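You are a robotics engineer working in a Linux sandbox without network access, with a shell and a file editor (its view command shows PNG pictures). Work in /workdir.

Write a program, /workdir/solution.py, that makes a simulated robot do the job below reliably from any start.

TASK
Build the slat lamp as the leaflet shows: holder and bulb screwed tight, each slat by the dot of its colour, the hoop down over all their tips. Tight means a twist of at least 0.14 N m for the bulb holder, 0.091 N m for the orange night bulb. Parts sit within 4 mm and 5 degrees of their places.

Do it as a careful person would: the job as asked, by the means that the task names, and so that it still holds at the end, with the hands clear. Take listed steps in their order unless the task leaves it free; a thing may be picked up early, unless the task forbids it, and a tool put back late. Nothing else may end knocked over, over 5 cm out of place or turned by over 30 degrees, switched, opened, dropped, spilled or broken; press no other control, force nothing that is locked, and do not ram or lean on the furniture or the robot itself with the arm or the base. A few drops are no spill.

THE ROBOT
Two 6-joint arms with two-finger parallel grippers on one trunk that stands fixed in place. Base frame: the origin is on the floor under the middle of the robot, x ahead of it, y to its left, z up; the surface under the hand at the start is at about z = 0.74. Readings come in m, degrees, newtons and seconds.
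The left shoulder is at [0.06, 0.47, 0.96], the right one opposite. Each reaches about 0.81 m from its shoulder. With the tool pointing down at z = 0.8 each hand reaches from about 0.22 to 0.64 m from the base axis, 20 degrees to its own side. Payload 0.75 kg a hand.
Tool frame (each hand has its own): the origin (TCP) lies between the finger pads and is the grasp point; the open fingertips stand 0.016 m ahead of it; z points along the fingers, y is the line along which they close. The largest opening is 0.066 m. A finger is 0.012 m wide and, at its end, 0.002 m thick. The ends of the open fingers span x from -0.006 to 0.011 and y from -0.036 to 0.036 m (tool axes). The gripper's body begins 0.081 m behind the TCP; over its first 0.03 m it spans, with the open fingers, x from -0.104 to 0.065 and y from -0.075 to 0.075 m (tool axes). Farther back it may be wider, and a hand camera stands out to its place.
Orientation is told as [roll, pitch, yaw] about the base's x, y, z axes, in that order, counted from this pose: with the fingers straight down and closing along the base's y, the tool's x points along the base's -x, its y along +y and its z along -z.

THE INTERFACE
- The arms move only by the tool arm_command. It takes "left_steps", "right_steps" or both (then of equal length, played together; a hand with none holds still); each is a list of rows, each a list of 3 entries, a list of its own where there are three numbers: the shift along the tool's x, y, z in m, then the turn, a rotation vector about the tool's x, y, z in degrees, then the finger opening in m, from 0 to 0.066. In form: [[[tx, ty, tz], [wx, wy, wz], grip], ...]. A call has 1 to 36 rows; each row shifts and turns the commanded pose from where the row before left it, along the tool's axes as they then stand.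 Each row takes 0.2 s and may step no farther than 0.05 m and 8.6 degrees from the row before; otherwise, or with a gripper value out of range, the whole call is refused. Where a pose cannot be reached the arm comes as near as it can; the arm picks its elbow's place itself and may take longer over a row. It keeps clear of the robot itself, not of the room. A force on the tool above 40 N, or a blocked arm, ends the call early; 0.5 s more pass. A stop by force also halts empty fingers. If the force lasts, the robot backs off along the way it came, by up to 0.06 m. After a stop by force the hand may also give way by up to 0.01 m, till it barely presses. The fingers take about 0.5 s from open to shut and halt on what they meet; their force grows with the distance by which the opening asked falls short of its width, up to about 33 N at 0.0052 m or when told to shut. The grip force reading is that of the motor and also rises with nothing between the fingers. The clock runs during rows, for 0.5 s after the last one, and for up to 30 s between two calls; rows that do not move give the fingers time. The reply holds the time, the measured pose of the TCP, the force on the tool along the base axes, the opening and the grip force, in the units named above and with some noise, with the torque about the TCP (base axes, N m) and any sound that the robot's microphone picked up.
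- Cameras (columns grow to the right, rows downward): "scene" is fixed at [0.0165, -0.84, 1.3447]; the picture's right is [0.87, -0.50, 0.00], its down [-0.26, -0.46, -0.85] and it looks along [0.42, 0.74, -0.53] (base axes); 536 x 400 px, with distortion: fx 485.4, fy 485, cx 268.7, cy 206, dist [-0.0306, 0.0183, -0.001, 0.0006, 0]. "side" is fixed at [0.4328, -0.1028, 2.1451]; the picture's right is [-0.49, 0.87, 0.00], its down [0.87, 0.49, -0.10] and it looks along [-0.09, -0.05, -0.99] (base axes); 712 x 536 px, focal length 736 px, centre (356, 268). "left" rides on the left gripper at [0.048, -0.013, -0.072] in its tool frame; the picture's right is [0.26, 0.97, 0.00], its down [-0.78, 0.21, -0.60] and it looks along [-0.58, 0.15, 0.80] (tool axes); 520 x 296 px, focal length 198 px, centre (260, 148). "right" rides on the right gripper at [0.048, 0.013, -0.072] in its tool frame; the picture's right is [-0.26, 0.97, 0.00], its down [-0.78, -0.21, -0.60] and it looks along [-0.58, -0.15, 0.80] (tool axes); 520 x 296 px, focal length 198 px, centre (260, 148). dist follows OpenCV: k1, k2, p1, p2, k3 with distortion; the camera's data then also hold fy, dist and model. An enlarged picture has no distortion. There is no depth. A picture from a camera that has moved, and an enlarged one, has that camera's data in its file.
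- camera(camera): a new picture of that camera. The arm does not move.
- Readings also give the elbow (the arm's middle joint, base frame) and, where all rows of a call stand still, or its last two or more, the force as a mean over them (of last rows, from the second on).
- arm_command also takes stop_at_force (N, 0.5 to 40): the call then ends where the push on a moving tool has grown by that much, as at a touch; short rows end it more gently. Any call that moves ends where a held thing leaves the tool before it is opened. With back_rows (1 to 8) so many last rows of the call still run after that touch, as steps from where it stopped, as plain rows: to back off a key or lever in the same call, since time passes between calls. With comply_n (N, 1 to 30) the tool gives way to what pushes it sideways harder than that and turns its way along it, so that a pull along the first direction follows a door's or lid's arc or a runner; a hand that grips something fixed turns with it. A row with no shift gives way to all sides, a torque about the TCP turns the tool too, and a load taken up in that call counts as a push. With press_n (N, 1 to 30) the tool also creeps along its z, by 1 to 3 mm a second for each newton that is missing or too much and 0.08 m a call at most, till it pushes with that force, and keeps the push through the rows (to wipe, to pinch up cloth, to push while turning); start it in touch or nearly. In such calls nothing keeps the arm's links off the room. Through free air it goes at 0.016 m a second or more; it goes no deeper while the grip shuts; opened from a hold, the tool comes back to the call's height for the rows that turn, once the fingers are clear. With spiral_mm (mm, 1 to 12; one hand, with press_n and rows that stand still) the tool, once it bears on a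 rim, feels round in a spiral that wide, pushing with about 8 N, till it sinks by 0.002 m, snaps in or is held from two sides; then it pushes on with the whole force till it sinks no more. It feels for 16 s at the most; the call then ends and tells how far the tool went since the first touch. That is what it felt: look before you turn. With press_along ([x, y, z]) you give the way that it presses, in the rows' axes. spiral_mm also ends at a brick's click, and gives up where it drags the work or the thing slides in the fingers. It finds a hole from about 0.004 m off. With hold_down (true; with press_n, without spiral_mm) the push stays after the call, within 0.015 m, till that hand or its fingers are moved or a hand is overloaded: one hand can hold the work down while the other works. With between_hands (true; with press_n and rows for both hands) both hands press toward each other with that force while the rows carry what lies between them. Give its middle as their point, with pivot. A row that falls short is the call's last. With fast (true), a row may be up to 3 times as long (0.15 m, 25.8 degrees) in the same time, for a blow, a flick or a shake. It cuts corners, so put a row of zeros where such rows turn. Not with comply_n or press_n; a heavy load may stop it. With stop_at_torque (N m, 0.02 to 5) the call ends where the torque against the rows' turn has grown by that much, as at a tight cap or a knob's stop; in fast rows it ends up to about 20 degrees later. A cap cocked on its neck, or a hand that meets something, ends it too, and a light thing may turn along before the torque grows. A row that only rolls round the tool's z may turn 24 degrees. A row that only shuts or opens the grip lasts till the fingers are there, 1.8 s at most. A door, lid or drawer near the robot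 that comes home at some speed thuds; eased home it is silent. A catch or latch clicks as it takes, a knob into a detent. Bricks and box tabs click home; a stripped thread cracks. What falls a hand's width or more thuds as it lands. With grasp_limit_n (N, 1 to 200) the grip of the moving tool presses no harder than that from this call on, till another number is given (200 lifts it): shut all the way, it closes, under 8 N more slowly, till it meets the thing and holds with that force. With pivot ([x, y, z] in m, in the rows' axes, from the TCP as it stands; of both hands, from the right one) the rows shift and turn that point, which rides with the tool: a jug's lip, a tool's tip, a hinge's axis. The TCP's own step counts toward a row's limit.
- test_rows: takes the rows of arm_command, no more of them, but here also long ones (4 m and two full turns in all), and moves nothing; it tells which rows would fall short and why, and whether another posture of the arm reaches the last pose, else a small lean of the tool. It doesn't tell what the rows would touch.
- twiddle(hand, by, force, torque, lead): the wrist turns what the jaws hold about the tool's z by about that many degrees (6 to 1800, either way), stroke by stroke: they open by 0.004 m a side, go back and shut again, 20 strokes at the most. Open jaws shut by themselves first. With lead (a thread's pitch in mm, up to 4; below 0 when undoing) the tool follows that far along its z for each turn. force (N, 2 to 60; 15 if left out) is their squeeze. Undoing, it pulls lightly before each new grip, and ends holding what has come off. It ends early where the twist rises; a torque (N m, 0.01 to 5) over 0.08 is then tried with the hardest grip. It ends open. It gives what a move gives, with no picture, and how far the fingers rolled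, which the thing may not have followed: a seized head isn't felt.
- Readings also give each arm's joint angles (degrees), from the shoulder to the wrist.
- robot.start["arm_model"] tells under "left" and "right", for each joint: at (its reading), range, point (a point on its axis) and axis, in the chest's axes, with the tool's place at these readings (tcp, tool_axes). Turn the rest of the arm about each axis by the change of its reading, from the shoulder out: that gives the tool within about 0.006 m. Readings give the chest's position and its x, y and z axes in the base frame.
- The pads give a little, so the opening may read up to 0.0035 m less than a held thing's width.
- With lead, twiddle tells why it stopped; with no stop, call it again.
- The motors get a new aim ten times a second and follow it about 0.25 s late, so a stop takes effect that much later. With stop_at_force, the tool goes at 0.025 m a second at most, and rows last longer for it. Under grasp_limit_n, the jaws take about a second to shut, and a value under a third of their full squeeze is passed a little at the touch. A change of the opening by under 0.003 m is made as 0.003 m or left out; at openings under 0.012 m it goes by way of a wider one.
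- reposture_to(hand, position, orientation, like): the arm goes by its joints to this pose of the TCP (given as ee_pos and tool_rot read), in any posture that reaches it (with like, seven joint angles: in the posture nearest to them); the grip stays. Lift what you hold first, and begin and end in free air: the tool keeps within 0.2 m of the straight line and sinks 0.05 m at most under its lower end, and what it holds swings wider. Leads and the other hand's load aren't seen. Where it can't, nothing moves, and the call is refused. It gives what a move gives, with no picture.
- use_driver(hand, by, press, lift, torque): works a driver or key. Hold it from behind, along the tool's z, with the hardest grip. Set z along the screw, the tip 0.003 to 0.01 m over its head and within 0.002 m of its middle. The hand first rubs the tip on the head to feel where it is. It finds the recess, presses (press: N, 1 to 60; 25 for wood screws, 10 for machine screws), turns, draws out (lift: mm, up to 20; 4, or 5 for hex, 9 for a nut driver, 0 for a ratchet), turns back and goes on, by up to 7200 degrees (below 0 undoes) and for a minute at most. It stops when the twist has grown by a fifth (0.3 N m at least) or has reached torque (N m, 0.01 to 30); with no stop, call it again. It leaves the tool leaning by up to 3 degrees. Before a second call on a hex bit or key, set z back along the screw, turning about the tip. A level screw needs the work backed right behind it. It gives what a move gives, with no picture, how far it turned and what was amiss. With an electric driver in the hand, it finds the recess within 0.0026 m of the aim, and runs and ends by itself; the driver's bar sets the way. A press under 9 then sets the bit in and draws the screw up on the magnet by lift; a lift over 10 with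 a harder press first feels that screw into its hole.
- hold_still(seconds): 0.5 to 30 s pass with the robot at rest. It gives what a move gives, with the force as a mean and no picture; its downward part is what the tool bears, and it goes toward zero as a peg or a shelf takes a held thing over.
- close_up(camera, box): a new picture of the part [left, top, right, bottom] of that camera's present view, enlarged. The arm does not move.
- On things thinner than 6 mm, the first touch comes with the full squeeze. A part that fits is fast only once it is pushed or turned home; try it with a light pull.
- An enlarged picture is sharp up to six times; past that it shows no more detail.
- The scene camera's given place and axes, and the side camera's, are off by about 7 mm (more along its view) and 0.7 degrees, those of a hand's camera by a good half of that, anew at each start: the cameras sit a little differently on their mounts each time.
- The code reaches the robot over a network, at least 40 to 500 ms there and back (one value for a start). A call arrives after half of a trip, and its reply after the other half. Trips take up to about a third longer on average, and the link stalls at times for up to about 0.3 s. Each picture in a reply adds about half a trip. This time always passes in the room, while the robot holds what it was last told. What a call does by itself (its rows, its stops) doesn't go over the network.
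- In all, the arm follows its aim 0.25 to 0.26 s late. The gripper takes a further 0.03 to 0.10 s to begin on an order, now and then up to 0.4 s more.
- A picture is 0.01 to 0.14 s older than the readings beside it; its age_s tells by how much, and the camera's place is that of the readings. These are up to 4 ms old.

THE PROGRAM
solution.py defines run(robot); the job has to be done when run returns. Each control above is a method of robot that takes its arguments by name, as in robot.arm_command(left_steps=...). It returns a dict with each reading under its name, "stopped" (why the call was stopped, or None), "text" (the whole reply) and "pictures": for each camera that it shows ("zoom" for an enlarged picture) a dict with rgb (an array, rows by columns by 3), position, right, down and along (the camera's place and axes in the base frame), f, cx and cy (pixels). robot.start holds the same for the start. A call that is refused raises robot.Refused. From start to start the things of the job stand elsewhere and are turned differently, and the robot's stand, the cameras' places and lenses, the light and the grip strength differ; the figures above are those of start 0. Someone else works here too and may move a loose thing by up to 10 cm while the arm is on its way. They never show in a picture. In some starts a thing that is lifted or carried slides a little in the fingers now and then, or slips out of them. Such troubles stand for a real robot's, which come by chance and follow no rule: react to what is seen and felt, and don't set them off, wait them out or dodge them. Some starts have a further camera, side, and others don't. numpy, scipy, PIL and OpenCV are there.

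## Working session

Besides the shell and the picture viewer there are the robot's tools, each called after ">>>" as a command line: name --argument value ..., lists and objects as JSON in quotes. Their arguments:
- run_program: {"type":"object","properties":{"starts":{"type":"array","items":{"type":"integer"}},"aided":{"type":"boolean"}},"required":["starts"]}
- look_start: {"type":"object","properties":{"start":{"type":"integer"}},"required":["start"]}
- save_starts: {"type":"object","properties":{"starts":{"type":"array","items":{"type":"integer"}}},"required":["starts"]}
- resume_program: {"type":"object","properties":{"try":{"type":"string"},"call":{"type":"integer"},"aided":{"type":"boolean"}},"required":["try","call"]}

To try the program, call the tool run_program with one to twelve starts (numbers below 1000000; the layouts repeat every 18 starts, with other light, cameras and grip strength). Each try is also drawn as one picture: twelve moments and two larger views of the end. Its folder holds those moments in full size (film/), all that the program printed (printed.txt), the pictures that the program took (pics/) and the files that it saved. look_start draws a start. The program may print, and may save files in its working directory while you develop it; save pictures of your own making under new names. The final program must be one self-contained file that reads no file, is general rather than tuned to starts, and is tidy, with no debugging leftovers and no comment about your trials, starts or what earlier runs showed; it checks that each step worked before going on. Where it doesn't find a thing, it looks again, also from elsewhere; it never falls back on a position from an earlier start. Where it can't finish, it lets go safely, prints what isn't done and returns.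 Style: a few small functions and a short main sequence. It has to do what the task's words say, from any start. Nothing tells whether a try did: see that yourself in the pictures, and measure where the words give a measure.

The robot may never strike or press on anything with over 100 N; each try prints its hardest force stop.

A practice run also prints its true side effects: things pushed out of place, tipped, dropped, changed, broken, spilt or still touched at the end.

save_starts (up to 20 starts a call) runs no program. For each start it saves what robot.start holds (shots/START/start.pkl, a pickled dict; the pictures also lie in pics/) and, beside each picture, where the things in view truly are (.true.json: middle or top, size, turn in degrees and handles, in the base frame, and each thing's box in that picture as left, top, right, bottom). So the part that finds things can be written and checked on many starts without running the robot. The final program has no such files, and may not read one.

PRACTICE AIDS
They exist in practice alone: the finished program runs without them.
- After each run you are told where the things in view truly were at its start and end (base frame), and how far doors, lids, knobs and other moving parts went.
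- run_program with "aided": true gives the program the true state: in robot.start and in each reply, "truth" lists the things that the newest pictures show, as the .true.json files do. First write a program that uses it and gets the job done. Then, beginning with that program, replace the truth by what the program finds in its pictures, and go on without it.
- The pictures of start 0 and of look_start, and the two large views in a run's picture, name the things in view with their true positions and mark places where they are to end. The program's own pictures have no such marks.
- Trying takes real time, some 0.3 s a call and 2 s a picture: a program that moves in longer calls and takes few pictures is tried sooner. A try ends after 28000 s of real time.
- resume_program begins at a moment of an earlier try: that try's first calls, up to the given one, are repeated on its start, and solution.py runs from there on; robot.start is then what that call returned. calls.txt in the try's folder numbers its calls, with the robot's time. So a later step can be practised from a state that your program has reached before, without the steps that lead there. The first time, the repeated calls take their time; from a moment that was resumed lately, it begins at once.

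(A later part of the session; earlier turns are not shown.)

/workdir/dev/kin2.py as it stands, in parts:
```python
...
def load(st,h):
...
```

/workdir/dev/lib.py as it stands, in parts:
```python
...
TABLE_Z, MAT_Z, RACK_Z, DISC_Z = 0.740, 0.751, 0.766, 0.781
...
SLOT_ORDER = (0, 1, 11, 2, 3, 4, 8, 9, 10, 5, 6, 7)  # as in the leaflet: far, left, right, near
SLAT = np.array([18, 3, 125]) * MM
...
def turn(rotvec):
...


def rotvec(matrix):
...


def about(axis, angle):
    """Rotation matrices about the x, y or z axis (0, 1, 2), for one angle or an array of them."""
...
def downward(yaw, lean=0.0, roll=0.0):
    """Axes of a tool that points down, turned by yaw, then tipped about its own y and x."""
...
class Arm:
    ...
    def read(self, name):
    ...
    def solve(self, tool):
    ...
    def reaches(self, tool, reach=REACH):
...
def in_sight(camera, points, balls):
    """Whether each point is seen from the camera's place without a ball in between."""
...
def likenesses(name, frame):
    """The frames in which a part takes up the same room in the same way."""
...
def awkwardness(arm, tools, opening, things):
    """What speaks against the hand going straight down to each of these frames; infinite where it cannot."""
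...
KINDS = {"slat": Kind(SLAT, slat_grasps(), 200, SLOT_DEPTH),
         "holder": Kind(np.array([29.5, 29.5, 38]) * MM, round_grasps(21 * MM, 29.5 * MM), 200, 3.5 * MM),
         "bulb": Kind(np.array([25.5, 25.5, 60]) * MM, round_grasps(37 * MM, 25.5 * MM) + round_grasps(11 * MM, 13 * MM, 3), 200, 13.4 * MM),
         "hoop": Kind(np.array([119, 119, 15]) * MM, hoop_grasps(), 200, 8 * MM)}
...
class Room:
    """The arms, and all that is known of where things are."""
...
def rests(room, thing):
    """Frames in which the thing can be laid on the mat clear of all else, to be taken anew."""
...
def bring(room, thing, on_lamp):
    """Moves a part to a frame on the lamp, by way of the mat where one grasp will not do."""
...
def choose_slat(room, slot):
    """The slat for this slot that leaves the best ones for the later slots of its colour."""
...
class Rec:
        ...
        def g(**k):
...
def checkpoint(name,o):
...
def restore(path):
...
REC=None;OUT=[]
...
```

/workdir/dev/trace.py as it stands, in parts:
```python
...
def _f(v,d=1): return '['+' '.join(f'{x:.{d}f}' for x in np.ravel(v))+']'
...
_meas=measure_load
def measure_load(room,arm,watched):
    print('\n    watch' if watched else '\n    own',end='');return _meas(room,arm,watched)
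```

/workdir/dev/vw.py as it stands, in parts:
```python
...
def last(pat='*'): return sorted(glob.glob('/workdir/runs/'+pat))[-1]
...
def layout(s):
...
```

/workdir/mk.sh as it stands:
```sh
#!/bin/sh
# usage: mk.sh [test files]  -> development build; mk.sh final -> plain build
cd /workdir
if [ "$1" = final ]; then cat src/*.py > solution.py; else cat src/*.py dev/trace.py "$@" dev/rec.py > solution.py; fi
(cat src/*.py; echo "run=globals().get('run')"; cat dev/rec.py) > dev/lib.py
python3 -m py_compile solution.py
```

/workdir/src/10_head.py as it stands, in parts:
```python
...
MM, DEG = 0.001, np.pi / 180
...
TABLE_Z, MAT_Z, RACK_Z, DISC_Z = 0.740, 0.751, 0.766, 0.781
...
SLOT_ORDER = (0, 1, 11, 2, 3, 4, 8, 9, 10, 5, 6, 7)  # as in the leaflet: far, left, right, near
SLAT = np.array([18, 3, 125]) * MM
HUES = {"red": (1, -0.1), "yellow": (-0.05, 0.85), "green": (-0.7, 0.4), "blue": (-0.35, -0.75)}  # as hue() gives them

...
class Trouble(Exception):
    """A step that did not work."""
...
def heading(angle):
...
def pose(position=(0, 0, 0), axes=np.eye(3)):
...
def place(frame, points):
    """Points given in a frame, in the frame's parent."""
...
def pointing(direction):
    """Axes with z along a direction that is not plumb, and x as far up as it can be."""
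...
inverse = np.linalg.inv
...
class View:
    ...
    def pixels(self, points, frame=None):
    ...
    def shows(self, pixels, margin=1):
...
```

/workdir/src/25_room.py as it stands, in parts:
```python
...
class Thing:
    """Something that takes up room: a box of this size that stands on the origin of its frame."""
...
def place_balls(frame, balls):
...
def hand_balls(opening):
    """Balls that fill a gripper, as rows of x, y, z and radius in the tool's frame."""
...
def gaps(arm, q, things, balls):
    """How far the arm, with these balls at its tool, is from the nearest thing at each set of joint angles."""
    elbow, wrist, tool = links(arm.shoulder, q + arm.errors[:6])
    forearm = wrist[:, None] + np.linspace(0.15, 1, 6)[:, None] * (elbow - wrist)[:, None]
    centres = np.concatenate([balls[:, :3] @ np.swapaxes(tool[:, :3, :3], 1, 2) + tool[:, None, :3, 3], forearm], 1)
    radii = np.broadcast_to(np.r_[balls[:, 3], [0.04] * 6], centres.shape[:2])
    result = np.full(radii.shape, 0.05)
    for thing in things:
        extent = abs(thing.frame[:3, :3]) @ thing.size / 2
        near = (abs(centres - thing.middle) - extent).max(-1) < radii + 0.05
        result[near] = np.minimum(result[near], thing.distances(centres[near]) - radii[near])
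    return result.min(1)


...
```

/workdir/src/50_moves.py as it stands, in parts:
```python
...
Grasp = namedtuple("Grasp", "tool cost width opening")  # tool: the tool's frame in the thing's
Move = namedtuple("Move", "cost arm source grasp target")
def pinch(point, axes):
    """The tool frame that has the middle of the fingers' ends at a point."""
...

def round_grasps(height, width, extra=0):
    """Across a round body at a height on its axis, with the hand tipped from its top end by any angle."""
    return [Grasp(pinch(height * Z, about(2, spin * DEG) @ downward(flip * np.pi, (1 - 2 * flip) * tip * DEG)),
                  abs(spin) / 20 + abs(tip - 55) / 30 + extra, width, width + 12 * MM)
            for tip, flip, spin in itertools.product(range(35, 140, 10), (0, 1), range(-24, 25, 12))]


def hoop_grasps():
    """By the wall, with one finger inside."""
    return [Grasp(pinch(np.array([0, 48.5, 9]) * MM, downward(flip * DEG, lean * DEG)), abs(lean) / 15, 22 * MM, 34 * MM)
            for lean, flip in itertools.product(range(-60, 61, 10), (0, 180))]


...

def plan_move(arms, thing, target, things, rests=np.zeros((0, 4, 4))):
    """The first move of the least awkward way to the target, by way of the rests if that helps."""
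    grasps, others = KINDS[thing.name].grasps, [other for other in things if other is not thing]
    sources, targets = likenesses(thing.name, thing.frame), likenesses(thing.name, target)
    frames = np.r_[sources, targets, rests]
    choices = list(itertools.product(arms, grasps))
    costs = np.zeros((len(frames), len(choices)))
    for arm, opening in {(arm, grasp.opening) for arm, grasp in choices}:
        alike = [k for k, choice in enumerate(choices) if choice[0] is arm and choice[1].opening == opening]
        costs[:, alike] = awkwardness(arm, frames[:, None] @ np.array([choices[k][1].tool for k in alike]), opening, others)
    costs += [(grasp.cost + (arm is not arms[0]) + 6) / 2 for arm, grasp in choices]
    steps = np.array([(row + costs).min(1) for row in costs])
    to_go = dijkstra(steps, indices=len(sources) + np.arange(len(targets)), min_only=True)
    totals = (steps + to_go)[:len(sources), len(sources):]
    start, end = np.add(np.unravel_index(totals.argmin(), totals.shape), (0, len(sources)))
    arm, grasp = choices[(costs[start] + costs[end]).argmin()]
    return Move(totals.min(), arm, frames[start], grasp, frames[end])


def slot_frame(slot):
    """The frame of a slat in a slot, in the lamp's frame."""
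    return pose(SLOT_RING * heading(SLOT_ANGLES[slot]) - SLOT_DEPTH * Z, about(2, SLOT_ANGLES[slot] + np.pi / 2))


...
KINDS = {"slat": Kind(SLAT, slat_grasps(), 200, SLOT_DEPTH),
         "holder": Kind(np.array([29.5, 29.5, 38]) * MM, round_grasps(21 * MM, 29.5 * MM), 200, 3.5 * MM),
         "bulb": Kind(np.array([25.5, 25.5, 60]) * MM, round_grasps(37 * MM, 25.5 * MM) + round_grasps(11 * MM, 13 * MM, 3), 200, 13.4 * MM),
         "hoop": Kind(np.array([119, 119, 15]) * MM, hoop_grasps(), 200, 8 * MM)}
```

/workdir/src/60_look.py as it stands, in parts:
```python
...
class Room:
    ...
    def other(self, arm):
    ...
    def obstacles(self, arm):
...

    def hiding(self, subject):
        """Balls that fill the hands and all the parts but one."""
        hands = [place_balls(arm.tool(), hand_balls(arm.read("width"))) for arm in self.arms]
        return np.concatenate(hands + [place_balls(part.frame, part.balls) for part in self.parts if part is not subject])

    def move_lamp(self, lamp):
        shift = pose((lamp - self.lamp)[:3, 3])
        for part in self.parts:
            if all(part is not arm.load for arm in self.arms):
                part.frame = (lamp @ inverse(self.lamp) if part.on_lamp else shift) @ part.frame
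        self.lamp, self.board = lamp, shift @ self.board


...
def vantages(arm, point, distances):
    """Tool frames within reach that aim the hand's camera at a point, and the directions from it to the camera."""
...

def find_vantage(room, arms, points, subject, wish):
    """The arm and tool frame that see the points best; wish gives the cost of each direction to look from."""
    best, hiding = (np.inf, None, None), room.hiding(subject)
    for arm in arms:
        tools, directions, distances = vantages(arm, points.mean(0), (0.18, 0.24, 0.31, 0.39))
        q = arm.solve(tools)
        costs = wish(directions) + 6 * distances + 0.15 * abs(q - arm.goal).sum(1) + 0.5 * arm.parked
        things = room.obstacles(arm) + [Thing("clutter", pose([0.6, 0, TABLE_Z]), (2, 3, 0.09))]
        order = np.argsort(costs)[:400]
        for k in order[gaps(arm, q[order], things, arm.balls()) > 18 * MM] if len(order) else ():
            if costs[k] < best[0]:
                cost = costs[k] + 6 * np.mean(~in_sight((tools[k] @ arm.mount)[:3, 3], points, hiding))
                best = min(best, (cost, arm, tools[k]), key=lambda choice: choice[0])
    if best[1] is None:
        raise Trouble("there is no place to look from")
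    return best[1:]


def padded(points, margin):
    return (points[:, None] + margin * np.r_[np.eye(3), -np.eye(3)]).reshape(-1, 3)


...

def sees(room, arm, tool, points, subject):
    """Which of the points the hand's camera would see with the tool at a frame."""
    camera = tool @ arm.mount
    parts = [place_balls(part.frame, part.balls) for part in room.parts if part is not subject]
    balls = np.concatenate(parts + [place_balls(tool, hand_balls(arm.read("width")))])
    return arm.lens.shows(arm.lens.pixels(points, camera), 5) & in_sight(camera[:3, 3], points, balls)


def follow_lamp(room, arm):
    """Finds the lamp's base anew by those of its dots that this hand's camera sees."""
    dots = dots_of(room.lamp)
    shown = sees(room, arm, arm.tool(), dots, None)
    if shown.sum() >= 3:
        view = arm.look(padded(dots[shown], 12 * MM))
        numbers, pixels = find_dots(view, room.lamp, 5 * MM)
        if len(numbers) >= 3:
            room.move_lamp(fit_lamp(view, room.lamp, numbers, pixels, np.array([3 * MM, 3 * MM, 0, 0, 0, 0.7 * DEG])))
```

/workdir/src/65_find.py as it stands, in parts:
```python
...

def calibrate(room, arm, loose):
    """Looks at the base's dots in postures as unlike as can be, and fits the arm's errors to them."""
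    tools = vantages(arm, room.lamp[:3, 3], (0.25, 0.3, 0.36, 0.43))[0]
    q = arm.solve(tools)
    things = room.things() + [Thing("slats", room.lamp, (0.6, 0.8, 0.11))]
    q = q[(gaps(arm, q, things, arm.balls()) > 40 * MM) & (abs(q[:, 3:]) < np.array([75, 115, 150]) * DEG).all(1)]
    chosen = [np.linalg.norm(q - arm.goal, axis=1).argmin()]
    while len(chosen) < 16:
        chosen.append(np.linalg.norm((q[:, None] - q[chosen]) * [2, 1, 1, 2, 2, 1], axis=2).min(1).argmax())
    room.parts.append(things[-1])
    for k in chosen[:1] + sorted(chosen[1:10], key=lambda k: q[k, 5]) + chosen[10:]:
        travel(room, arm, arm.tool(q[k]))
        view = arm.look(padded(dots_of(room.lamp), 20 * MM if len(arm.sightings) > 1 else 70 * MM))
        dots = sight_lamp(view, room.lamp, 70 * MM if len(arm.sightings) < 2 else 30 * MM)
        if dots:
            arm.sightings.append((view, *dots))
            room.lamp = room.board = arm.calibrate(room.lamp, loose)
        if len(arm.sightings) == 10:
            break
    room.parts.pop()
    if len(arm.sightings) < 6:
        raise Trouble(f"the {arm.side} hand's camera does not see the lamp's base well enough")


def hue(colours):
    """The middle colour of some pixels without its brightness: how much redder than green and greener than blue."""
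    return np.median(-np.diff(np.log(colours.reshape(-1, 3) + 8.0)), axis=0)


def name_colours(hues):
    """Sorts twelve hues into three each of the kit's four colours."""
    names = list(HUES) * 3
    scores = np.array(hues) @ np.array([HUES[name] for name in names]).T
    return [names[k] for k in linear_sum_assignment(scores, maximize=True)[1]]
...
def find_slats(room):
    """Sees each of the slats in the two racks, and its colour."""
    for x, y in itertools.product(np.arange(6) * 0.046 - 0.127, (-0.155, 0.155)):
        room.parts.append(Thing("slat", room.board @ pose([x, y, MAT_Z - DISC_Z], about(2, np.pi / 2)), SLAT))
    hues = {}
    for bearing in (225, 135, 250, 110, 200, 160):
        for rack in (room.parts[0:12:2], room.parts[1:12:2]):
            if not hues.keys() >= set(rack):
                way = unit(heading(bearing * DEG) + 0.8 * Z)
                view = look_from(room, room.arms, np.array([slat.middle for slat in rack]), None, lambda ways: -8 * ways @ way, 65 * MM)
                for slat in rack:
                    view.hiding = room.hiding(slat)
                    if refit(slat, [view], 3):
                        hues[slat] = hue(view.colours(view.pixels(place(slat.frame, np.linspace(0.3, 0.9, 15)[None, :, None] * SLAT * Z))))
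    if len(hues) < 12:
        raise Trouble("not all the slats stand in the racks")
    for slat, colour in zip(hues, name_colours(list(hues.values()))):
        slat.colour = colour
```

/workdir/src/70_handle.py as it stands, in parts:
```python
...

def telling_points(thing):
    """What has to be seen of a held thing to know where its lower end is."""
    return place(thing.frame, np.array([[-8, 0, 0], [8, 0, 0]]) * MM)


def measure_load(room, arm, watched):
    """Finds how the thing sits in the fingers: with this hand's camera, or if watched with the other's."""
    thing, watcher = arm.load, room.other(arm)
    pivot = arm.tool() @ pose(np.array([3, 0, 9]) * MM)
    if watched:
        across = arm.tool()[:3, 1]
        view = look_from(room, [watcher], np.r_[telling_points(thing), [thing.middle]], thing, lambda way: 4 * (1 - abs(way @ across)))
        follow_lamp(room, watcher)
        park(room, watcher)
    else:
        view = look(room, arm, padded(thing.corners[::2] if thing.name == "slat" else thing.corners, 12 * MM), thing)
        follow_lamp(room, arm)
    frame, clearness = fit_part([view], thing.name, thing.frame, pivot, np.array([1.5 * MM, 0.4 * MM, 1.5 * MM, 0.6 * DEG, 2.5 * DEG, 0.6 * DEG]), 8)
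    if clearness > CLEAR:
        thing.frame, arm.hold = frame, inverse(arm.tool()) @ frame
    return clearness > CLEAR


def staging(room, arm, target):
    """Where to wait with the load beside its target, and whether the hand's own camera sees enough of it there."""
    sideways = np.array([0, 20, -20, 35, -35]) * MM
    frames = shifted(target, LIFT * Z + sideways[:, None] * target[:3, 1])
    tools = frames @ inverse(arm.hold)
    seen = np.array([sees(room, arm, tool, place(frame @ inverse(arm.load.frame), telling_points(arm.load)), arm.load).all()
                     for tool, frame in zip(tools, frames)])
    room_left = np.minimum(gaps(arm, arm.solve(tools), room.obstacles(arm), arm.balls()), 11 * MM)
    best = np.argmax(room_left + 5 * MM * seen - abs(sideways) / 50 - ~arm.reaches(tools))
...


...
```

View /workdir/m.png

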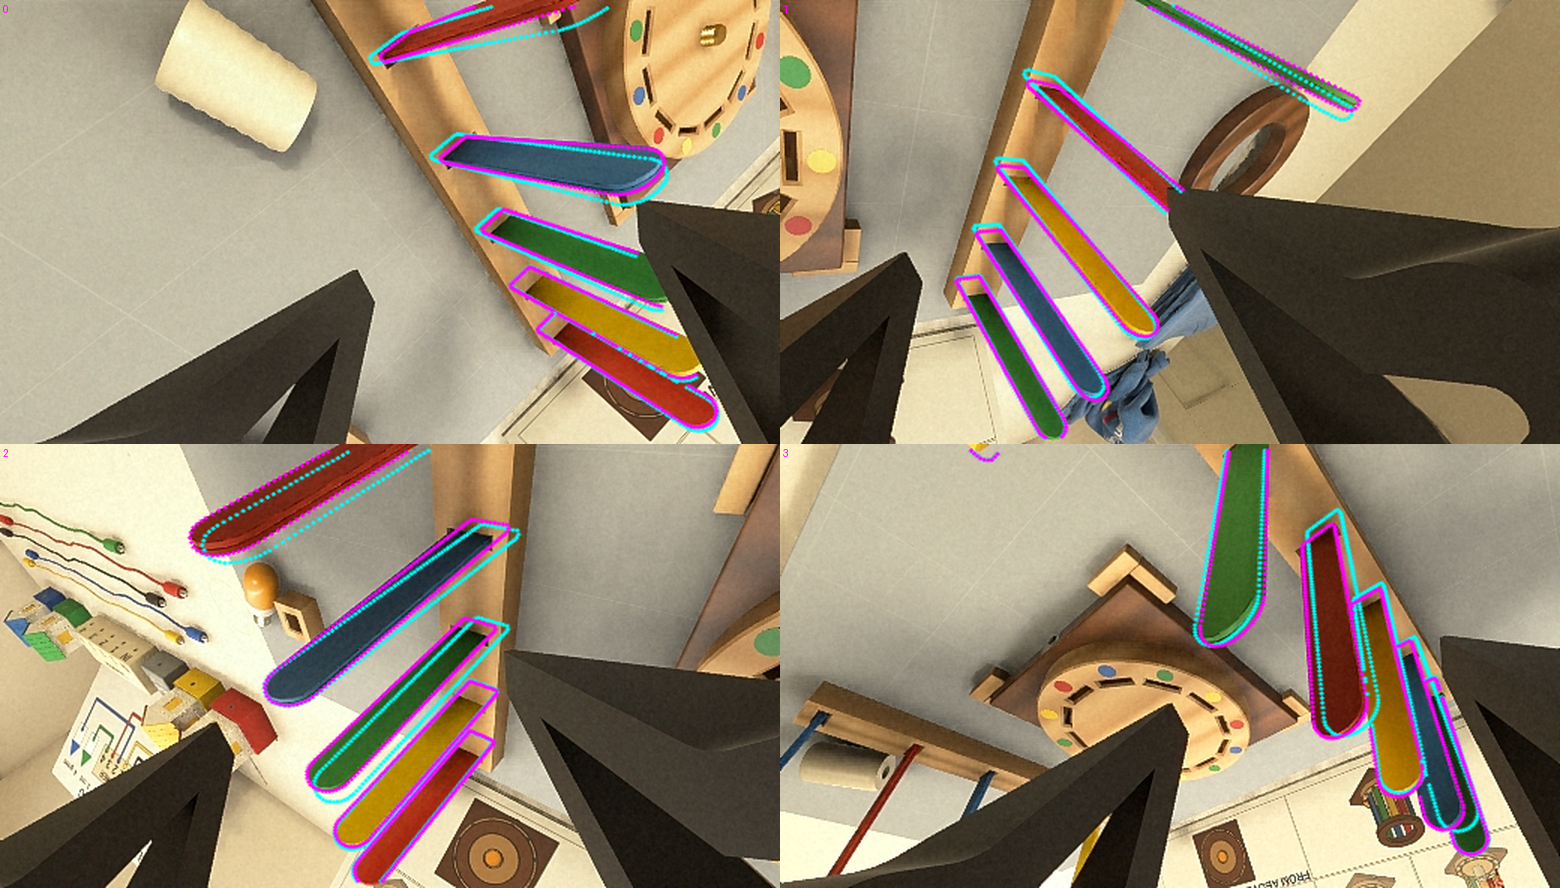

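```bash
cd /workdir && python3 - <<'E'
s=open('src/60_look.py').read()
a=s.index('    def hiding'); b=s.index('    def move_lamp')
s=s[:a]+'''    def hiding(self, subject, arms=None):
        """Balls that fill what may hide a thing: the other parts, the woodwork and the hands."""
        things = [thing for thing in self.things() if thing is not subject and thing.size.max() < 0.3 and thing.name != "plate"]
        hands = [place_balls(arm.tool(), hand_balls(arm.read("width"))) for arm in arms or self.arms]
        return np.concatenate(hands + [place_balls(thing.frame, thing.balls) for thing in things])

'''+s[b:]
a=s.index('def find_vantage'); b=s.index('def padded')
s=s[:a]+'''def sees(arm, tool, points, hiding):
    """Which of the points the hand's camera would see with the tool at a frame."""
    camera = tool @ arm.mount
    balls = np.r_[hiding, place_balls(tool, hand_balls(arm.read("width")))]
    return arm.lens.shows(arm.lens.pixels(points, camera), 5) & in_sight(camera[:3, 3], points, balls)


def find_vantage(room, arms, points, subject, wish):
    """The arm and tool frame that see the points best; wish gives the cost of each direction to look from."""
    best = (np.inf, None, None)
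    for arm in arms:
        tools, directions, distances = vantages(arm, points.mean(0), (0.18, 0.24, 0.31, 0.39))
        q, hiding = arm.solve(tools), room.hiding(subject, [room.other(arm)])
        costs = wish(directions) + 6 * distances + 0.15 * abs(q - arm.goal).sum(1) + 0.5 * arm.parked
        things = room.obstacles(arm) + [Thing("clutter", pose([0.6, 0, TABLE_Z]), (2, 3, 0.09))]
        order = np.argsort(costs)[:1000]
        for k in order[gaps(arm, q[order], things, arm.balls()) > 18 * MM]:
            if costs[k] < best[0]:
                cost = costs[k] + 8 * np.mean(~sees(arm, tools[k], points, hiding))
                best = min(best, (cost, arm, tools[k]), key=lambda choice: choice[0])
    if best[1] is None:
        raise Trouble("there is no place to look from")
    return best[1:]


'''+s[b:]
a=s.index('def sees(room'); b=s.index('def follow_lamp')
s=s[:a]+s[b:]
s=s.replace("sees(room, arm, arm.tool(), dots, None)","sees(arm, arm.tool(), dots, room.hiding(None))")
open('src/60_look.py','w').write(s)
s=open('src/70_handle.py').read()
a=s.index('def telling_points'); b=s.index('def measure_load')
s=s[:a]+s[b:]
s=s.replace("np.r_[telling_points(thing), [thing.middle]]","np.r_[place(thing.frame, FOOT), [thing.middle]]")
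s=s.replace('''    seen = np.array([sees(room, arm, tool, place(frame @ inverse(arm.load.frame), telling_points(arm.load)), arm.load).all()
                     for tool, frame in zip(tools, frames)])''','''    hiding = room.hiding(arm.load, [room.other(arm)])
    seen = np.array([arm.load.name != "slat" or sees(arm, tool, place(frame, FOOT), hiding).all() for tool, frame in zip(tools, frames)])''')
open('src/70_handle.py','w').write(s)
s=open('src/10_head.py').read()
s=s.replace("SLAT = np.array([18, 3, 125]) * MM\n","SLAT, FOOT = np.array([18, 3, 125]) * MM, np.array([[-9, 0, 0], [9, 0, 0]]) * MM\n")
open('src/10_head.py','w').write(s)
s=open('src/65_find.py').read()
s=s.replace("np.array([slat.middle for slat in rack]), None, lambda ways: -8 * ways @ way, 65 * MM)","np.array([place(slat.frame, Z * z) for slat in rack for z in (0.03, 0.13)]),\n                                 None, lambda ways: -8 * ways @ way)")
open('src/65_find.py','w').write(s)
s=open('src/25_room.py').read()
s=s.replace("return result.min(1)","return result.min(1, initial=0.05)")
open('src/25_room.py','w').write(s)
E
cat > dev/t.py <<'E'
def lying(c,az,length):
    z=heading(np.array(az*DEG));return pose(np.array(c)-z*length/2,pointing(z))
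def run(robot):
    room=restore('/workdir/runs/021_start1/ck_cal.pkl');T={t['name']:t for t in _pk.load(open('/workdir/runs/021_start1/log.pkl','rb'))[0]['truth']}
    find_slats(room);print(''.join(s.colour[0] for s in room.parts))
    off=np.r_[room.lamp[:2,3]-T['slotted lamp base']['centre'][:2],0]
    H=Thing('holder',lying(T['bulb holder']['centre']+off,203,.038),KINDS['holder'].size)
    B=Thing('bulb',lying(T['orange night bulb']['centre']+off,150,.06),KINDS['bulb'].size)
    O=Thing('hoop',pose(T['grooved hoop']['centre']+off-.0075*Z),KINDS['hoop'].size)
    room.parts+=[H,B,O];checkpoint('found',room)
    bring(room,H,pose(6.5*MM*Z));screw(room,H,0,.14,20);checkpoint('holder',room)
    bring(room,B,pose(24.6*MM*Z));screw(room,B,.021,.091,14);checkpoint('bulb',room)
E
cat >> dev/trace.py <<'E'
_screw=screw
def screw(room,thing,*a):
    n=len(REC.log)
    try: _screw(room,thing,*a)
    finally:
        t=[d['right_wrist_torque'][2] for _,k,d in REC.log[n:] if len(k.get('right_steps',[]))==3 and abs(k['right_steps'][0][1][2])>5]
        print(f'\n screw {len(t)*12} deg, med {np.median(t):.2f}',_f(t[-8:],2),end='')
E
./mk.sh dev/t.py
```

```text
(no output)
```

>>> resume_program --try "021_start1" --call 54

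```text
start 1: the program crashed; ended at 196 s after 6 calls; force stops 0; side effects: none; picture: runs/022_start1/film.png
truly, at the start (base frame, m): shade slat middle [0.324, -0.295, 0.813], turned -90.0 degrees; shade slat middle [0.278, 0.015, 0.813], turned -90.0 degrees; shade slat middle [0.416, -0.295, 0.813], turned -90.0 degrees; shade slat middle [0.462, 0.015, 0.813], turned -90.0 degrees; shade slat middle [0.37, 0.015, 0.813], turned -90.0 degrees; shade slat middle [0.462, -0.295, 0.813], turned -90.0 degrees; shade slat middle [0.508, 0.015, 0.813], turned -90.0 degrees; shade slat middle [0.278, -0.295, 0.813], turned -90.0 degrees; shade slat middle [0.508, -0.295, 0.813], turned -90.0 degrees; shade slat middle [0.416, 0.015, 0.813], turned -90.0 degrees; shade slat middle [0.324, 0.015, 0.813], turned -90.0 degrees; shade slat middle [0.37, -0.295, 0.813], turned -90.0 degrees; grooved hoop middle [0.394, 0.231, 0.758], turned -36.0 degrees; bulb holder middle [0.307, -0.352, 0.766], turned 23.0 degrees; orange night bulb middle [0.447, -0.474, 0.763], turned -120.0 degrees; slotted lamp base middle [0.405, -0.14, 0.771], turned -90.0 degrees
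truly, at the end (base frame, m): shade slat middle [0.324, -0.295, 0.813], turned -90.0 degrees; shade slat middle [0.278, 0.015, 0.813], turned -90.0 degrees; shade slat middle [0.416, -0.295, 0.813], turned -90.0 degrees; shade slat middle [0.462, 0.015, 0.813], turned -90.0 degrees; shade slat middle [0.37, 0.015, 0.813], turned -90.0 degrees; shade slat middle [0.462, -0.295, 0.813], turned -90.0 degrees; shade slat middle [0.508, 0.015, 0.813], turned -90.0 degrees; shade slat middle [0.278, -0.295, 0.813], turned -90.0 degrees; shade slat middle [0.508, -0.295, 0.813], turned -90.0 degrees; shade slat middle [0.416, 0.015, 0.813], turned -90.0 degrees; shade slat middle [0.324, 0.015, 0.813], turned -90.0 degrees; shade slat middle [0.37, -0.295, 0.813], turned -90.0 degrees; grooved hoop middle [0.394, 0.231, 0.758], turned -36.0 degrees; bulb holder middle [0.307, -0.352, 0.766], turned 23.0 degrees; orange night bulb middle [0.447, -0.474, 0.763], turned -120.0 degrees; slotted lamp base middle [0.405, -0.14, 0.771], turned -90.0 degrees
 fit#0 slat c0.88 [0.6 -0.8 0.0] [-1.7 0.2 -0.5] fit#1 slat c0.87 [0.5 -0.9 0.0] [-1.5 0.5 0.4] fit#2 slat c0.88 [0.0 -0.6 0.0] [-1.4 0.5 0.3] fit#3 slat c0.89 [-0.1 0.0 0.0] [-1.1 0.3 0.2] fit#4 slat c0.88 [-0.4 0.2 -0.0] [-0.9 0.1 0.2] fit#5 slat c0.85 [0.3 0.4 -0.0] [-0.7 0.1 0.1] fit#6 slat c0.89 [1.4 -1.8 0.0] [-1.6 0.4 -0.5] fit#7 slat c0.86 [0.7 -2.0 0.1] [-1.3 0.7 0.6] fit#8 slat c0.89 [0.0 -1.5 0.1] [-0.7 0.8 0.1] fit#9 slat c0.89 [-0.4 -0.9 0.0] [-0.6 0.6 -0.0] fit#10 slat c0.86 [0.1 -0.5 0.1] [0.2 0.4 0.1] fit#11 slat c0.88 [0.5 -0.2 0.1] [0.4 0.2 0.1]byrgbrgyybrg
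checkpoint found call 60
 plan 3sTraceback (most recent call last):
  File "<frozen runpy>", line 203, in _run_module_as_main
  File "<frozen runpy>", line 88, in _run_code
  File "solution.py", line 1207, in run
    try: _run(r)
         ~~~~^^^
  File "solution.py", line 1159, in run
    bring(room,H,pose(6.5*MM*Z));screw(room,H,0,.14,20);checkpoint('holder',room)
    ~~~~~^^^^^^^^^^^^^^^^^^^^^^^
  File "solution.py", line 1051, in bring
    raise Trouble(f"the {thing.name} cannot be reached")
<run_path>.Trouble: the holder cannot be reached
```

```bash
cd /workdir && cat > /tmp/a.py <<'E'
import sys;sys.path.insert(0,'/workdir/dev')
from vw import *
room=restore(last()+'/ck_found.pkl');H=room.parts[12];R=room.arms[0]
G=np.array([g.tool for g in KINDS['holder'].grasps]);oth=[t for t in room.things() if t is not H]
src=likenesses('holder',H.frame);print(src,H.frame)
a=awkwardness(R,src[:,None]@G,.0415,oth);print(a.reshape(11,10))
tg=likenesses('holder',room.lamp@pose(.0065*Z));b=awkwardness(R,tg[:,None]@G,.0415,oth).min(0);print(b.reshape(11,10))
r=rests(room,H);print(len(r))
print(gaps(R,R.solve(src[0]@G),oth,hand_balls(.0415)).reshape(11,10)/MM);print(R.reaches(src[0]@G).reshape(11,10)*1)
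E
python3 /tmp/a.py
```

```text
[[[ 0.   -0.39 -0.92  0.31]
  [ 0.    0.92 -0.39 -0.34]
  [ 1.    0.    0.    0.77]
  [ 0.    0.    0.    1.  ]]] [[ 0.   -0.39 -0.92  0.31]
 [ 0.    0.92 -0.39 -0.34]
 [ 1.    0.    0.    0.77]
 [ 0.    0.    0.    1.  ]]
[[  inf   inf   inf   inf   inf   inf   inf   inf   inf   inf]
 [  inf   inf   inf   inf   inf   inf   inf   inf   inf   inf]
 [  inf   inf   inf   inf   inf   inf   inf   inf   inf   inf]
 [  inf   inf   inf   inf   inf   inf   inf   inf   inf   inf]
 [  inf   inf   inf   inf   inf   inf   inf   inf   inf   inf]
 [27.28   inf   inf   inf   inf   inf   inf   inf   inf   inf]
 [  inf   inf   inf   inf   inf 27.52   inf   inf   inf   inf]
 [  inf   inf   inf   inf   inf   inf   inf   inf   inf   inf]
 [  inf   inf   inf   inf   inf   inf   inf   inf   inf   inf]
 [  inf   inf   inf   inf   inf   inf   inf   inf   inf   inf]
 [  inf   inf   inf   inf   inf   inf   inf   inf   inf   inf]]
[[ 1.11  1.13  1.08  1.09  1.1   1.49  1.49  1.49  1.49  1.49]
 [ 1.26  1.26  1.23  1.24  1.25  1.53  1.53  1.53  1.53  1.53]
 [ 1.31  1.32  1.32  1.33  1.34  1.54  1.53  1.53  1.54  1.54]
 [27.41 29.03 29.03 29.03 29.04  1.78  1.89  1.81  1.73  1.77]
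 [  inf   inf   inf   inf   inf   inf   inf   inf   inf   inf]
 [  inf   inf   inf   inf   inf   inf   inf   inf   inf   inf]
 [  inf   inf   inf   inf   inf   inf   inf   inf   inf   inf]
 [  inf   inf   inf   inf   inf   inf   inf   inf   inf   inf]
 [  inf   inf   inf   inf   inf   inf   inf   inf   inf   inf]
 [  inf   inf   inf   inf   inf   inf   inf   inf   inf   inf]
 [  inf   inf   inf   inf   inf   inf   inf   inf   inf   inf]]
108
[[-33.86 -36.97 -40.23 -43.49 -46.6  -66.55 -68.07 -69.67 -71.26 -72.78]
 [-24.4  -27.39 -32.22 -34.9  -38.74 -74.74 -73.1  -72.54 -73.1  -74.74]
 [-15.41 -19.7  -23.77 -27.42 -30.5  -50.64 -47.3  -46.16 -47.3  -50.64]
 [ -4.01  -9.52 -14.85 -19.78 -24.08 -27.98 -23.03 -21.36 -23.03 -27.98]
 [ -1.38  -1.83  -9.8   -9.77 -14.98  -7.45  -1.05  -4.1   -6.56 -14.15]
 [ -0.89  -7.04 -25.44 -25.42 -25.14  -1.05  -6.31 -19.93 -19.95 -22.65]
 [ -1.05  -1.06 -10.02 -20.49 -21.16  -0.89  -3.54 -15.51 -15.93 -21.64]
 [ -1.85 -17.55 -26.79 -23.8  -28.16  -1.38 -11.79 -11.53 -14.78 -24.29]
 [ -4.38 -19.13 -21.67 -21.69 -24.7   -4.37 -23.9  -24.13 -23.58 -24.61]
 [-13.15 -13.32 -25.02 -37.17 -28.38  -1.77 -10.93 -15.14 -33.09 -24.02]
 [-19.02 -17.13 -33.44 -35.07 -25.87 -12.19 -14.31 -29.75 -30.2  -29.42]]
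[[1 0 0 0 0 1 1 0 1 1]
 [1 1 0 0 1 1 1 0 1 1]
 [1 1 0 1 1 1 1 0 1 1]
 [1 1 0 1 1 1 1 0 1 1]
 [1 1 0 1 1 1 1 0 1 1]
 [1 1 1 1 1 1 1 0 1 1]
 [1 1 1 1 1 1 1 0 1 1]
 [1 1 1 1 1 1 1 0 1 1]
 [1 1 1 1 1 1 1 0 1 1]
 [1 1 1 1 1 1 1 0 1 1]
 [1 1 1 1 1 1 1 0 1 1]]
```

```bash
cd /workdir && python3 - <<'E'
s=open('src/50_moves.py').read()
a=s.index('def round_grasps'); b=s.index('def hoop_grasps')
s=s[:a]+'''def round_grasps(heights, width, extra=0):
    """Across a round body at heights on its axis, with the hand tipped from its top end by any angle."""
    grasps = []
    for height, tip, flip, spin in itertools.product(heights, range(35, 140, 10), (0, 1), range(-36, 37, 9)):
        axes = about(2, spin * DEG) @ downward(flip * np.pi, (1 - 2 * flip) * tip * DEG)
        short = (1 + abs(spin) / 12) * MM * (axes[:, 2] * [1, 1, 0])  # keeps the lower finger off the mat
        cost = abs(spin) / 12 + abs(tip - 55) / 30 + abs(height - heights[0]) / 8 + extra
        grasps.append(Grasp(pinch(height * MM * Z - short, axes), cost, width, width + 10 * MM))
    return grasps


'''+s[b:]
s=s.replace("round_grasps(21 * MM, 29.5 * MM)","round_grasps((22, 30, 10), 29.5 * MM)").replace("round_grasps(37 * MM, 25.5 * MM) + round_grasps(11 * MM, 13 * MM, 3)","round_grasps((38, 45), 25.5 * MM) + round_grasps((11,), 13 * MM, 3)")
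a=s.index('def plan_move'); b=s.index('def slot_frame')
s=s[:a]+'''def grasp_costs(frames, choices, things):
    """Half the cost of a move, for each of the thing's frames and each choice of arm and grasp."""
    costs = np.zeros((len(frames), len(choices)))
    for arm, opening in {(arm, grasp.opening) for arm, grasp in choices}:
        alike = [k for k, choice in enumerate(choices) if choice[0] is arm and choice[1].opening == opening]
        costs[:, alike] = awkwardness(arm, frames[:, None] @ np.array([choices[k][1].tool for k in alike]), opening, things)
    return costs + [(grasp.cost + (arm.side == "left") + 6) / 2 for arm, grasp in choices]


def plan_move(arms, thing, target, things, rests=np.zeros((0, 4, 4))):
    """The first move of the least awkward way to the target, by way of the rests if that helps."""
    others = [other for other in things if other is not thing]
    sources, targets = likenesses(thing.name, thing.frame), likenesses(thing.name, target)
    choices = list(itertools.product(arms, KINDS[thing.name].grasps))
    costs = grasp_costs(np.r_[sources, targets], choices, others)
    useful = np.union1d(*(np.argsort(part.min(0))[:100] for part in np.split(costs, [len(sources)])))
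    if len(rests):
        choices = [choices[k] for k in useful]
        costs = np.r_[costs[:, useful], grasp_costs(rests, choices, others)]
    frames = np.r_[sources, targets, rests]
    steps = np.array([(row + costs).min(1) for row in costs])
    to_go = dijkstra(steps, indices=len(sources) + np.arange(len(targets)), min_only=True)
    totals = (steps + to_go)[:len(sources), len(sources):]
    start, end = np.add(np.unravel_index(totals.argmin(), totals.shape), (0, len(sources)))
    arm, grasp = choices[(costs[start] + costs[end]).argmin()]
    return Move(totals.min(), arm, frames[start], grasp, frames[end])


'''+s[b:]
open('src/50_moves.py','w').write(s)
E
./mk.sh final; cat > dev/feas3.py <<'E'
from vw import *
import time,sys
from multiprocessing import Pool
def mkroom(s):
    Rb,T=layout(s);room=Room(Rb);room.lamp=room.board=pose(np.r_[T['slotted lamp base']['centre'][:2],DISC_Z]);o=room.lamp[:3,3]
    room.parts=[Thing('slat',pose([o[0]-0.127+0.046*i,o[1]+y,MAT_Z],about(2,np.pi/2)),SLAT,c) for y,cs in((-.155,'BRBGYR'),(.155,'YGRYBG')) for i,c in enumerate(cs)]
    room.dot_colours=list('GBRYGBRYGBRY');h,b,o=T['bulb holder'],T['orange night bulb'],T['grooved hoop']
    room.parts+=[Thing('holder',lying(h['centre'],h['yaw'],.038),KINDS['holder'].size),Thing('bulb',lying(b['centre'],b['yaw']+90,.06),KINDS['bulb'].size),Thing('hoop',pose(np.r_[o['centre'][:2],MAT_Z]),KINDS['hoop'].size)]
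    return room,T
def one(s):
    room,T=mkroom(s);line=f'{s:2d} ';t0=time.time()
    for P,z,zz in((room.parts[12],.0065,0),(room.parts[13],.0246,.021)):
        line+=f'{P.name} {((P.middle-room.lamp[:3,3])[:2]/MM).round().astype(int)}'.ljust(19)
        for f in(0,1):
            P.frame=lying(P.middle,np.degrees(np.arctan2(P.frame[1,2],P.frame[0,2]))+180*f,P.size[2]);tg=room.lamp@pose(z*Z)
            m=plan_move(room.arms,P,tg,room.things());m2=plan_move(room.arms,P,tg,room.things(),rests(room,P))
            line+=f'{m.cost:4.0f}/{m2.cost:3.0f}{m2.arm.side[0]} '
        P.frame=room.lamp@pose(zz*Z)
    for k,p in enumerate(room.parts[:12]): p.frame=room.lamp@slot_frame(k)
    P=room.parts[14];tg=room.lamp@pose(.101*Z);m=plan_move(room.arms,P,tg,room.things());m2=plan_move(room.arms,P,tg,room.things(),rests(room,P))
    return line+f'hoop {m.cost:4.0f}/{m2.cost:3.0f}{m2.arm.side[0]} {np.degrees(np.arcsin(-m2.grasp.tool[2,0])):3.0f}  {time.time()-t0:.0f}s'
if __name__=='__main__':
    for l in Pool(4).map(one,range(18)): print(l)
E
nproc; cd dev; OMP_NUM_THREADS=1 python3 feas3.py
```

```text
2
 0 holder [ -94 -244]   20/ 23r   12/ 12r bulb [  16 -339]     11/ 11r   11/ 11r hoop   17/ 17r  30  45s
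 1 holder [ -98 -212]   20/ 20r   17/ 17r bulb [  42 -334]     12/ 12r  inf/ 26r hoop   13/ 13l  40  50s
 2 holder [ -46 -363]   10/ 10r   10/ 10r bulb [  48 -229]    inf/ 25r   11/ 11r hoop   17/ 17r  30  48s
 3 holder [ -76 -360]   10/ 10r   10/ 10r bulb [  76 -265]     14/ 14r  inf/ 23r hoop   18/ 18r  40  51s
 4 holder [ -14 -225]   10/ 10r   20/ 20r bulb [  24 -276]    inf/ 26r   15/ 15r hoop   19/ 19l  30  43s
 5 holder [ -22 -323]   13/ 13r   10/ 10r bulb [  71 -268]     37/ 26r  inf/ 23r hoop  inf/ 28l  -0  41s
 6 holder [ -37 -467]   10/ 10r   10/ 10r bulb [  47 -415]     14/ 14r   12/ 12r hoop   12/ 12r  -0  49s
 7 holder [ -29 -247]  inf/ 22r   10/ 10r bulb [  34 -268]    inf/ 27r   12/ 12r hoop   14/ 14l  -0  43s
 8 holder [  -2 -209]  inf/ 23r   11/ 11r bulb [  33 -372]     11/ 11r   11/ 11r hoop   14/ 14l  -0  46s
 9 holder [ -50 -340]   10/ 10r   10/ 10r bulb [  94 -411]     11/ 11r   12/ 12r hoop   18/ 18r  40  48s
10 holder [ -77 -373]   10/ 10r   10/ 10r bulb [  -8 -265]     13/ 13r   12/ 12r hoop   14/ 14l  -0  44s
11 holder [  -6 -252]   16/ 19r   10/ 10r bulb [  15 -418]     12/ 12r   11/ 11r hoop   13/ 13r  -0  58s
12 holder [ -59 -333]   11/ 11r   10/ 10r bulb [  83 -324]     15/ 15r   12/ 12r hoop   19/ 19l  30  46s
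13 holder [ -19 -250]   12/ 12r   10/ 10r bulb [  88 -289]     12/ 12r   18/ 18r hoop   18/ 18l  20  51s
14 holder [  -2 -303]   10/ 10r   11/ 11r bulb [  87 -363]     11/ 11r   11/ 11r hoop   19/ 19l  40  51s
15 holder [ -39 -361]   12/ 12r   10/ 10r bulb [  14 -289]    inf/ 26r   12/ 12r hoop   14/ 14l  -0  46s
16 holder [ -81 -373]   10/ 10r   13/ 13r bulb [  30 -203]     38/ 32r  inf/ 32r hoop   13/ 13r  -0  30s
17 holder [ -26 -206]   10/ 10r  inf/ 23r bulb [  -8 -312]     11/ 11r   12/ 12r hoop   18/ 18r  40  20s
```

```bash
cd /workdir && python3 - <<'E'
s=open('src/65_find.py').read()
s=s.replace("def calibrate(room, arm, loose):","def calibrate(room, arm):").replace("arm.calibrate(room.lamp, loose)","arm.calibrate(room.lamp, loose=True)")
s=s.replace('''does not see the lamp's base well enough")

''','''does not see the lamp's base well enough")
    return room.lamp


def calibrate_arms(room, first):
    """Calibrates both arms, and takes the base to stand halfway between where the two find it."""
    one, two = (calibrate(room, arm) for arm in (first, room.other(first)))
    room.lamp = room.board = pose((one + two)[:3, 3] / 2, turn((rotvec(one[:3, :3]) + rotvec(two[:3, :3])) / 2))
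    for arm in room.arms:
        arm.calibrate(room.lamp, loose=False)

''')
open('src/65_find.py','w').write(s)
s=open('dev/t.py').read()
s=s.replace("    find_slats(room)","""    ls=[a.calibrate(room.lamp,True) for a in room.arms];one,two=ls;room.lamp = room.board = pose((one + two)[:3, 3] / 2, turn((rotvec(one[:3, :3]) + rotvec(two[:3, :3])) / 2))
    for a in room.arms: a.calibrate(room.lamp,False)
    print(room.lamp[:3,3]/MM,rotvec(room.lamp[:3,:3])/DEG)
    find_slats(room)""")
s="VERB=1\n"+s
open('dev/t.py','w').write(s)
E
./mk.sh dev/t.py
```

```text
(no output)
```

>>> resume_program --try "021_start1" --call 54

```text
start 1: the program ran to its end; ended at 615 s after 275 calls; force stops 0; side effects: none; picture: runs/023_start1/film.png
truly, at the start (base frame, m): shade slat middle [0.324, -0.295, 0.813], turned -90.0 degrees; shade slat middle [0.278, 0.015, 0.813], turned -90.0 degrees; shade slat middle [0.416, -0.295, 0.813], turned -90.0 degrees; shade slat middle [0.462, 0.015, 0.813], turned -90.0 degrees; shade slat middle [0.37, 0.015, 0.813], turned -90.0 degrees; shade slat middle [0.462, -0.295, 0.813], turned -90.0 degrees; shade slat middle [0.508, 0.015, 0.813], turned -90.0 degrees; shade slat middle [0.278, -0.295, 0.813], turned -90.0 degrees; shade slat middle [0.508, -0.295, 0.813], turned -90.0 degrees; shade slat middle [0.416, 0.015, 0.813], turned -90.0 degrees; shade slat middle [0.324, 0.015, 0.813], turned -90.0 degrees; shade slat middle [0.37, -0.295, 0.813], turned -90.0 degrees; grooved hoop middle [0.394, 0.231, 0.758], turned -36.0 degrees; bulb holder middle [0.307, -0.352, 0.766], turned 23.0 degrees; orange night bulb middle [0.447, -0.474, 0.763], turned -120.0 degrees; slotted lamp base middle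 [0.405, -0.14, 0.771], turned -90.0 degrees
truly, at the end (base frame, m): shade slat middle [0.323, -0.295, 0.813], turned -90.0 degrees; shade slat middle [0.277, 0.015, 0.813], turned -90.0 degrees; shade slat middle [0.415, -0.295, 0.813], turned -90.0 degrees; shade slat middle [0.461, 0.015, 0.813], turned -90.0 degrees; shade slat middle [0.369, 0.015, 0.813], turned -90.0 degrees; shade slat middle [0.461, -0.295, 0.813], turned -90.0 degrees; shade slat middle [0.507, 0.015, 0.813], turned -90.0 degrees; shade slat middle [0.277, -0.295, 0.813], turned -90.0 degrees; shade slat middle [0.507, -0.295, 0.813], turned -90.0 degrees; shade slat middle [0.415, 0.015, 0.813], turned -90.0 degrees; shade slat middle [0.323, 0.015, 0.813], turned -90.0 degrees; shade slat middle [0.369, -0.295, 0.813], turned -90.0 degrees; grooved hoop middle [0.394, 0.231, 0.758], turned -36.0 degrees; bulb holder middle [0.405, -0.14, 0.8], turned -44.0 degrees; orange night bulb middle [0.405, -0.14, 0.832], turned 81.0 degrees; slotted lamp base middle [0.405, -0.14, 0.771], turned -91.0 degrees
[ 397.09 -141.59  781.  ] [ 0.    0.   -0.02]
 fit#0 slat c0.88 [0.7 -0.8 0.0] [-1.6 0.2 -0.4] fit#1 slat c0.87 [0.6 -0.9 0.0] [-1.5 0.5 0.4] fit#2 slat c0.88 [0.1 -0.6 0.0] [-1.3 0.5 0.3] fit#3 slat c0.89 [-0.1 -0.0 0.0] [-1.0 0.4 0.2] fit#4 slat c0.87 [-0.4 0.1 0.0] [-0.9 0.1 0.3] fit#5 slat c0.84 [0.3 0.3 0.0] [-0.6 0.2 0.1] fit#6 slat c0.89 [1.8 -1.8 0.1] [-1.7 0.5 -0.5] fit#7 slat c0.85 [0.9 -2.0 0.1] [-1.2 0.7 0.5] fit#8 slat c0.89 [0.2 -1.5 0.1] [-0.8 0.8 0.2] fit#9 slat c0.89 [-0.1 -0.9 0.0] [-0.5 0.7 -0.0] fit#10 slat c0.86 [0.4 -0.6 0.1] [0.4 0.6 0.1] fit#11 slat c0.88 [0.6 -0.3 0.1] [0.6 0.3 0.1]byrgbrgyybrg
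checkpoint found call 60
 plan 5s
@60 take holder  [-98 -212 -15] r cost 26 lean -85 w30 ->[59 -229 -15] fit#12 holder c0.72 [-0.7 1.0 2.2] [0.6 0.0 0.0] w29.1
    own fit#13 holder c0.73 [-0.0 0.1 -0.3] [-0.8 0.6 0.0]
    low True 10 [-0.9 -0.3 1.0][-0.0 1.1 0.8][0.6 -0.2 1.1][-0.3 -0.0 0.7][-0.1 0.1 -0.1]
@83 take holder  [50 -245 -15] r cost 10 lean -55 w30 ->[0 0 6] fit#14 holder c0.64 [-1.1 -0.9 -0.5] [-1.6 0.5 -0.0] w28.2
    own fit#15 holder c0.75 [-0.7 0.5 0.8] [0.4 0.8 -0.0]
    low True 4 [-0.4 -0.3 11.9][0.0 0.2 8.7][-0.2 0.2 6.3][0.1 0.7 0.5] lamp [2.0 -0.3 0.2]
 screw 1092 deg, med 0.05 [-0.01 0.00 0.03 -0.03 0.08 0.20 0.27 0.32]checkpoint holder call 219
 plan 5s
@219 take bulb  [42 -334 -18] r cost 26 lean -85 w13 ->[-15 -284 -17] fit#16 bulb c0.74 [-0.3 -2.7 3.9] [0.4 -0.0 0.0] w11.8
    own fit#17 bulb c0.69 [0.8 0.1 -0.4] [-0.4 -15.5 0.0]
    low True 5 [-1.1 0.6 7.4][-1.1 0.1 3.8][-0.0 0.4 3.7][0.2 0.0 2.1][1.0 -0.5 0.7]
@239 take bulb  [-30 -310 -17] r cost 11 lean -55 w26 ->[0 0 25] fit#18 bulb c0.68 [-2.7 1.7 -0.7] [-2.1 0.8 -0.0] w23.7
    own fit#19 bulb c0.81 [-0.4 0.9 -0.4] [0.9 0.2 0.0]
    low True 11 [-0.2 0.3 10.7][-1.5 0.0 9.2][0.6 0.9 10.2][0.6 0.6 3.9][-1.6 0.9 0.8] lamp [0.3 -0.7 -0.1]
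 screw 552 deg, med 0.03 [0.03 0.03 0.00 0.03 0.05 0.12 0.11 0.22]checkpoint bulb call 329
```

```bash
cd /workdir && cat > dev/t.py <<'E'
def run(robot):
    room=restore('/workdir/runs/023_start1/ck_bulb.pkl')
    for slot in SLOT_ORDER:
        bring(room,choose_slat(room,slot),slot_frame(slot))
        if slot in(11,4,10): checkpoint('s%d'%slot,room)
    checkpoint('slats',room)
E
./mk.sh dev/t.py
```

```text
(no output)
```

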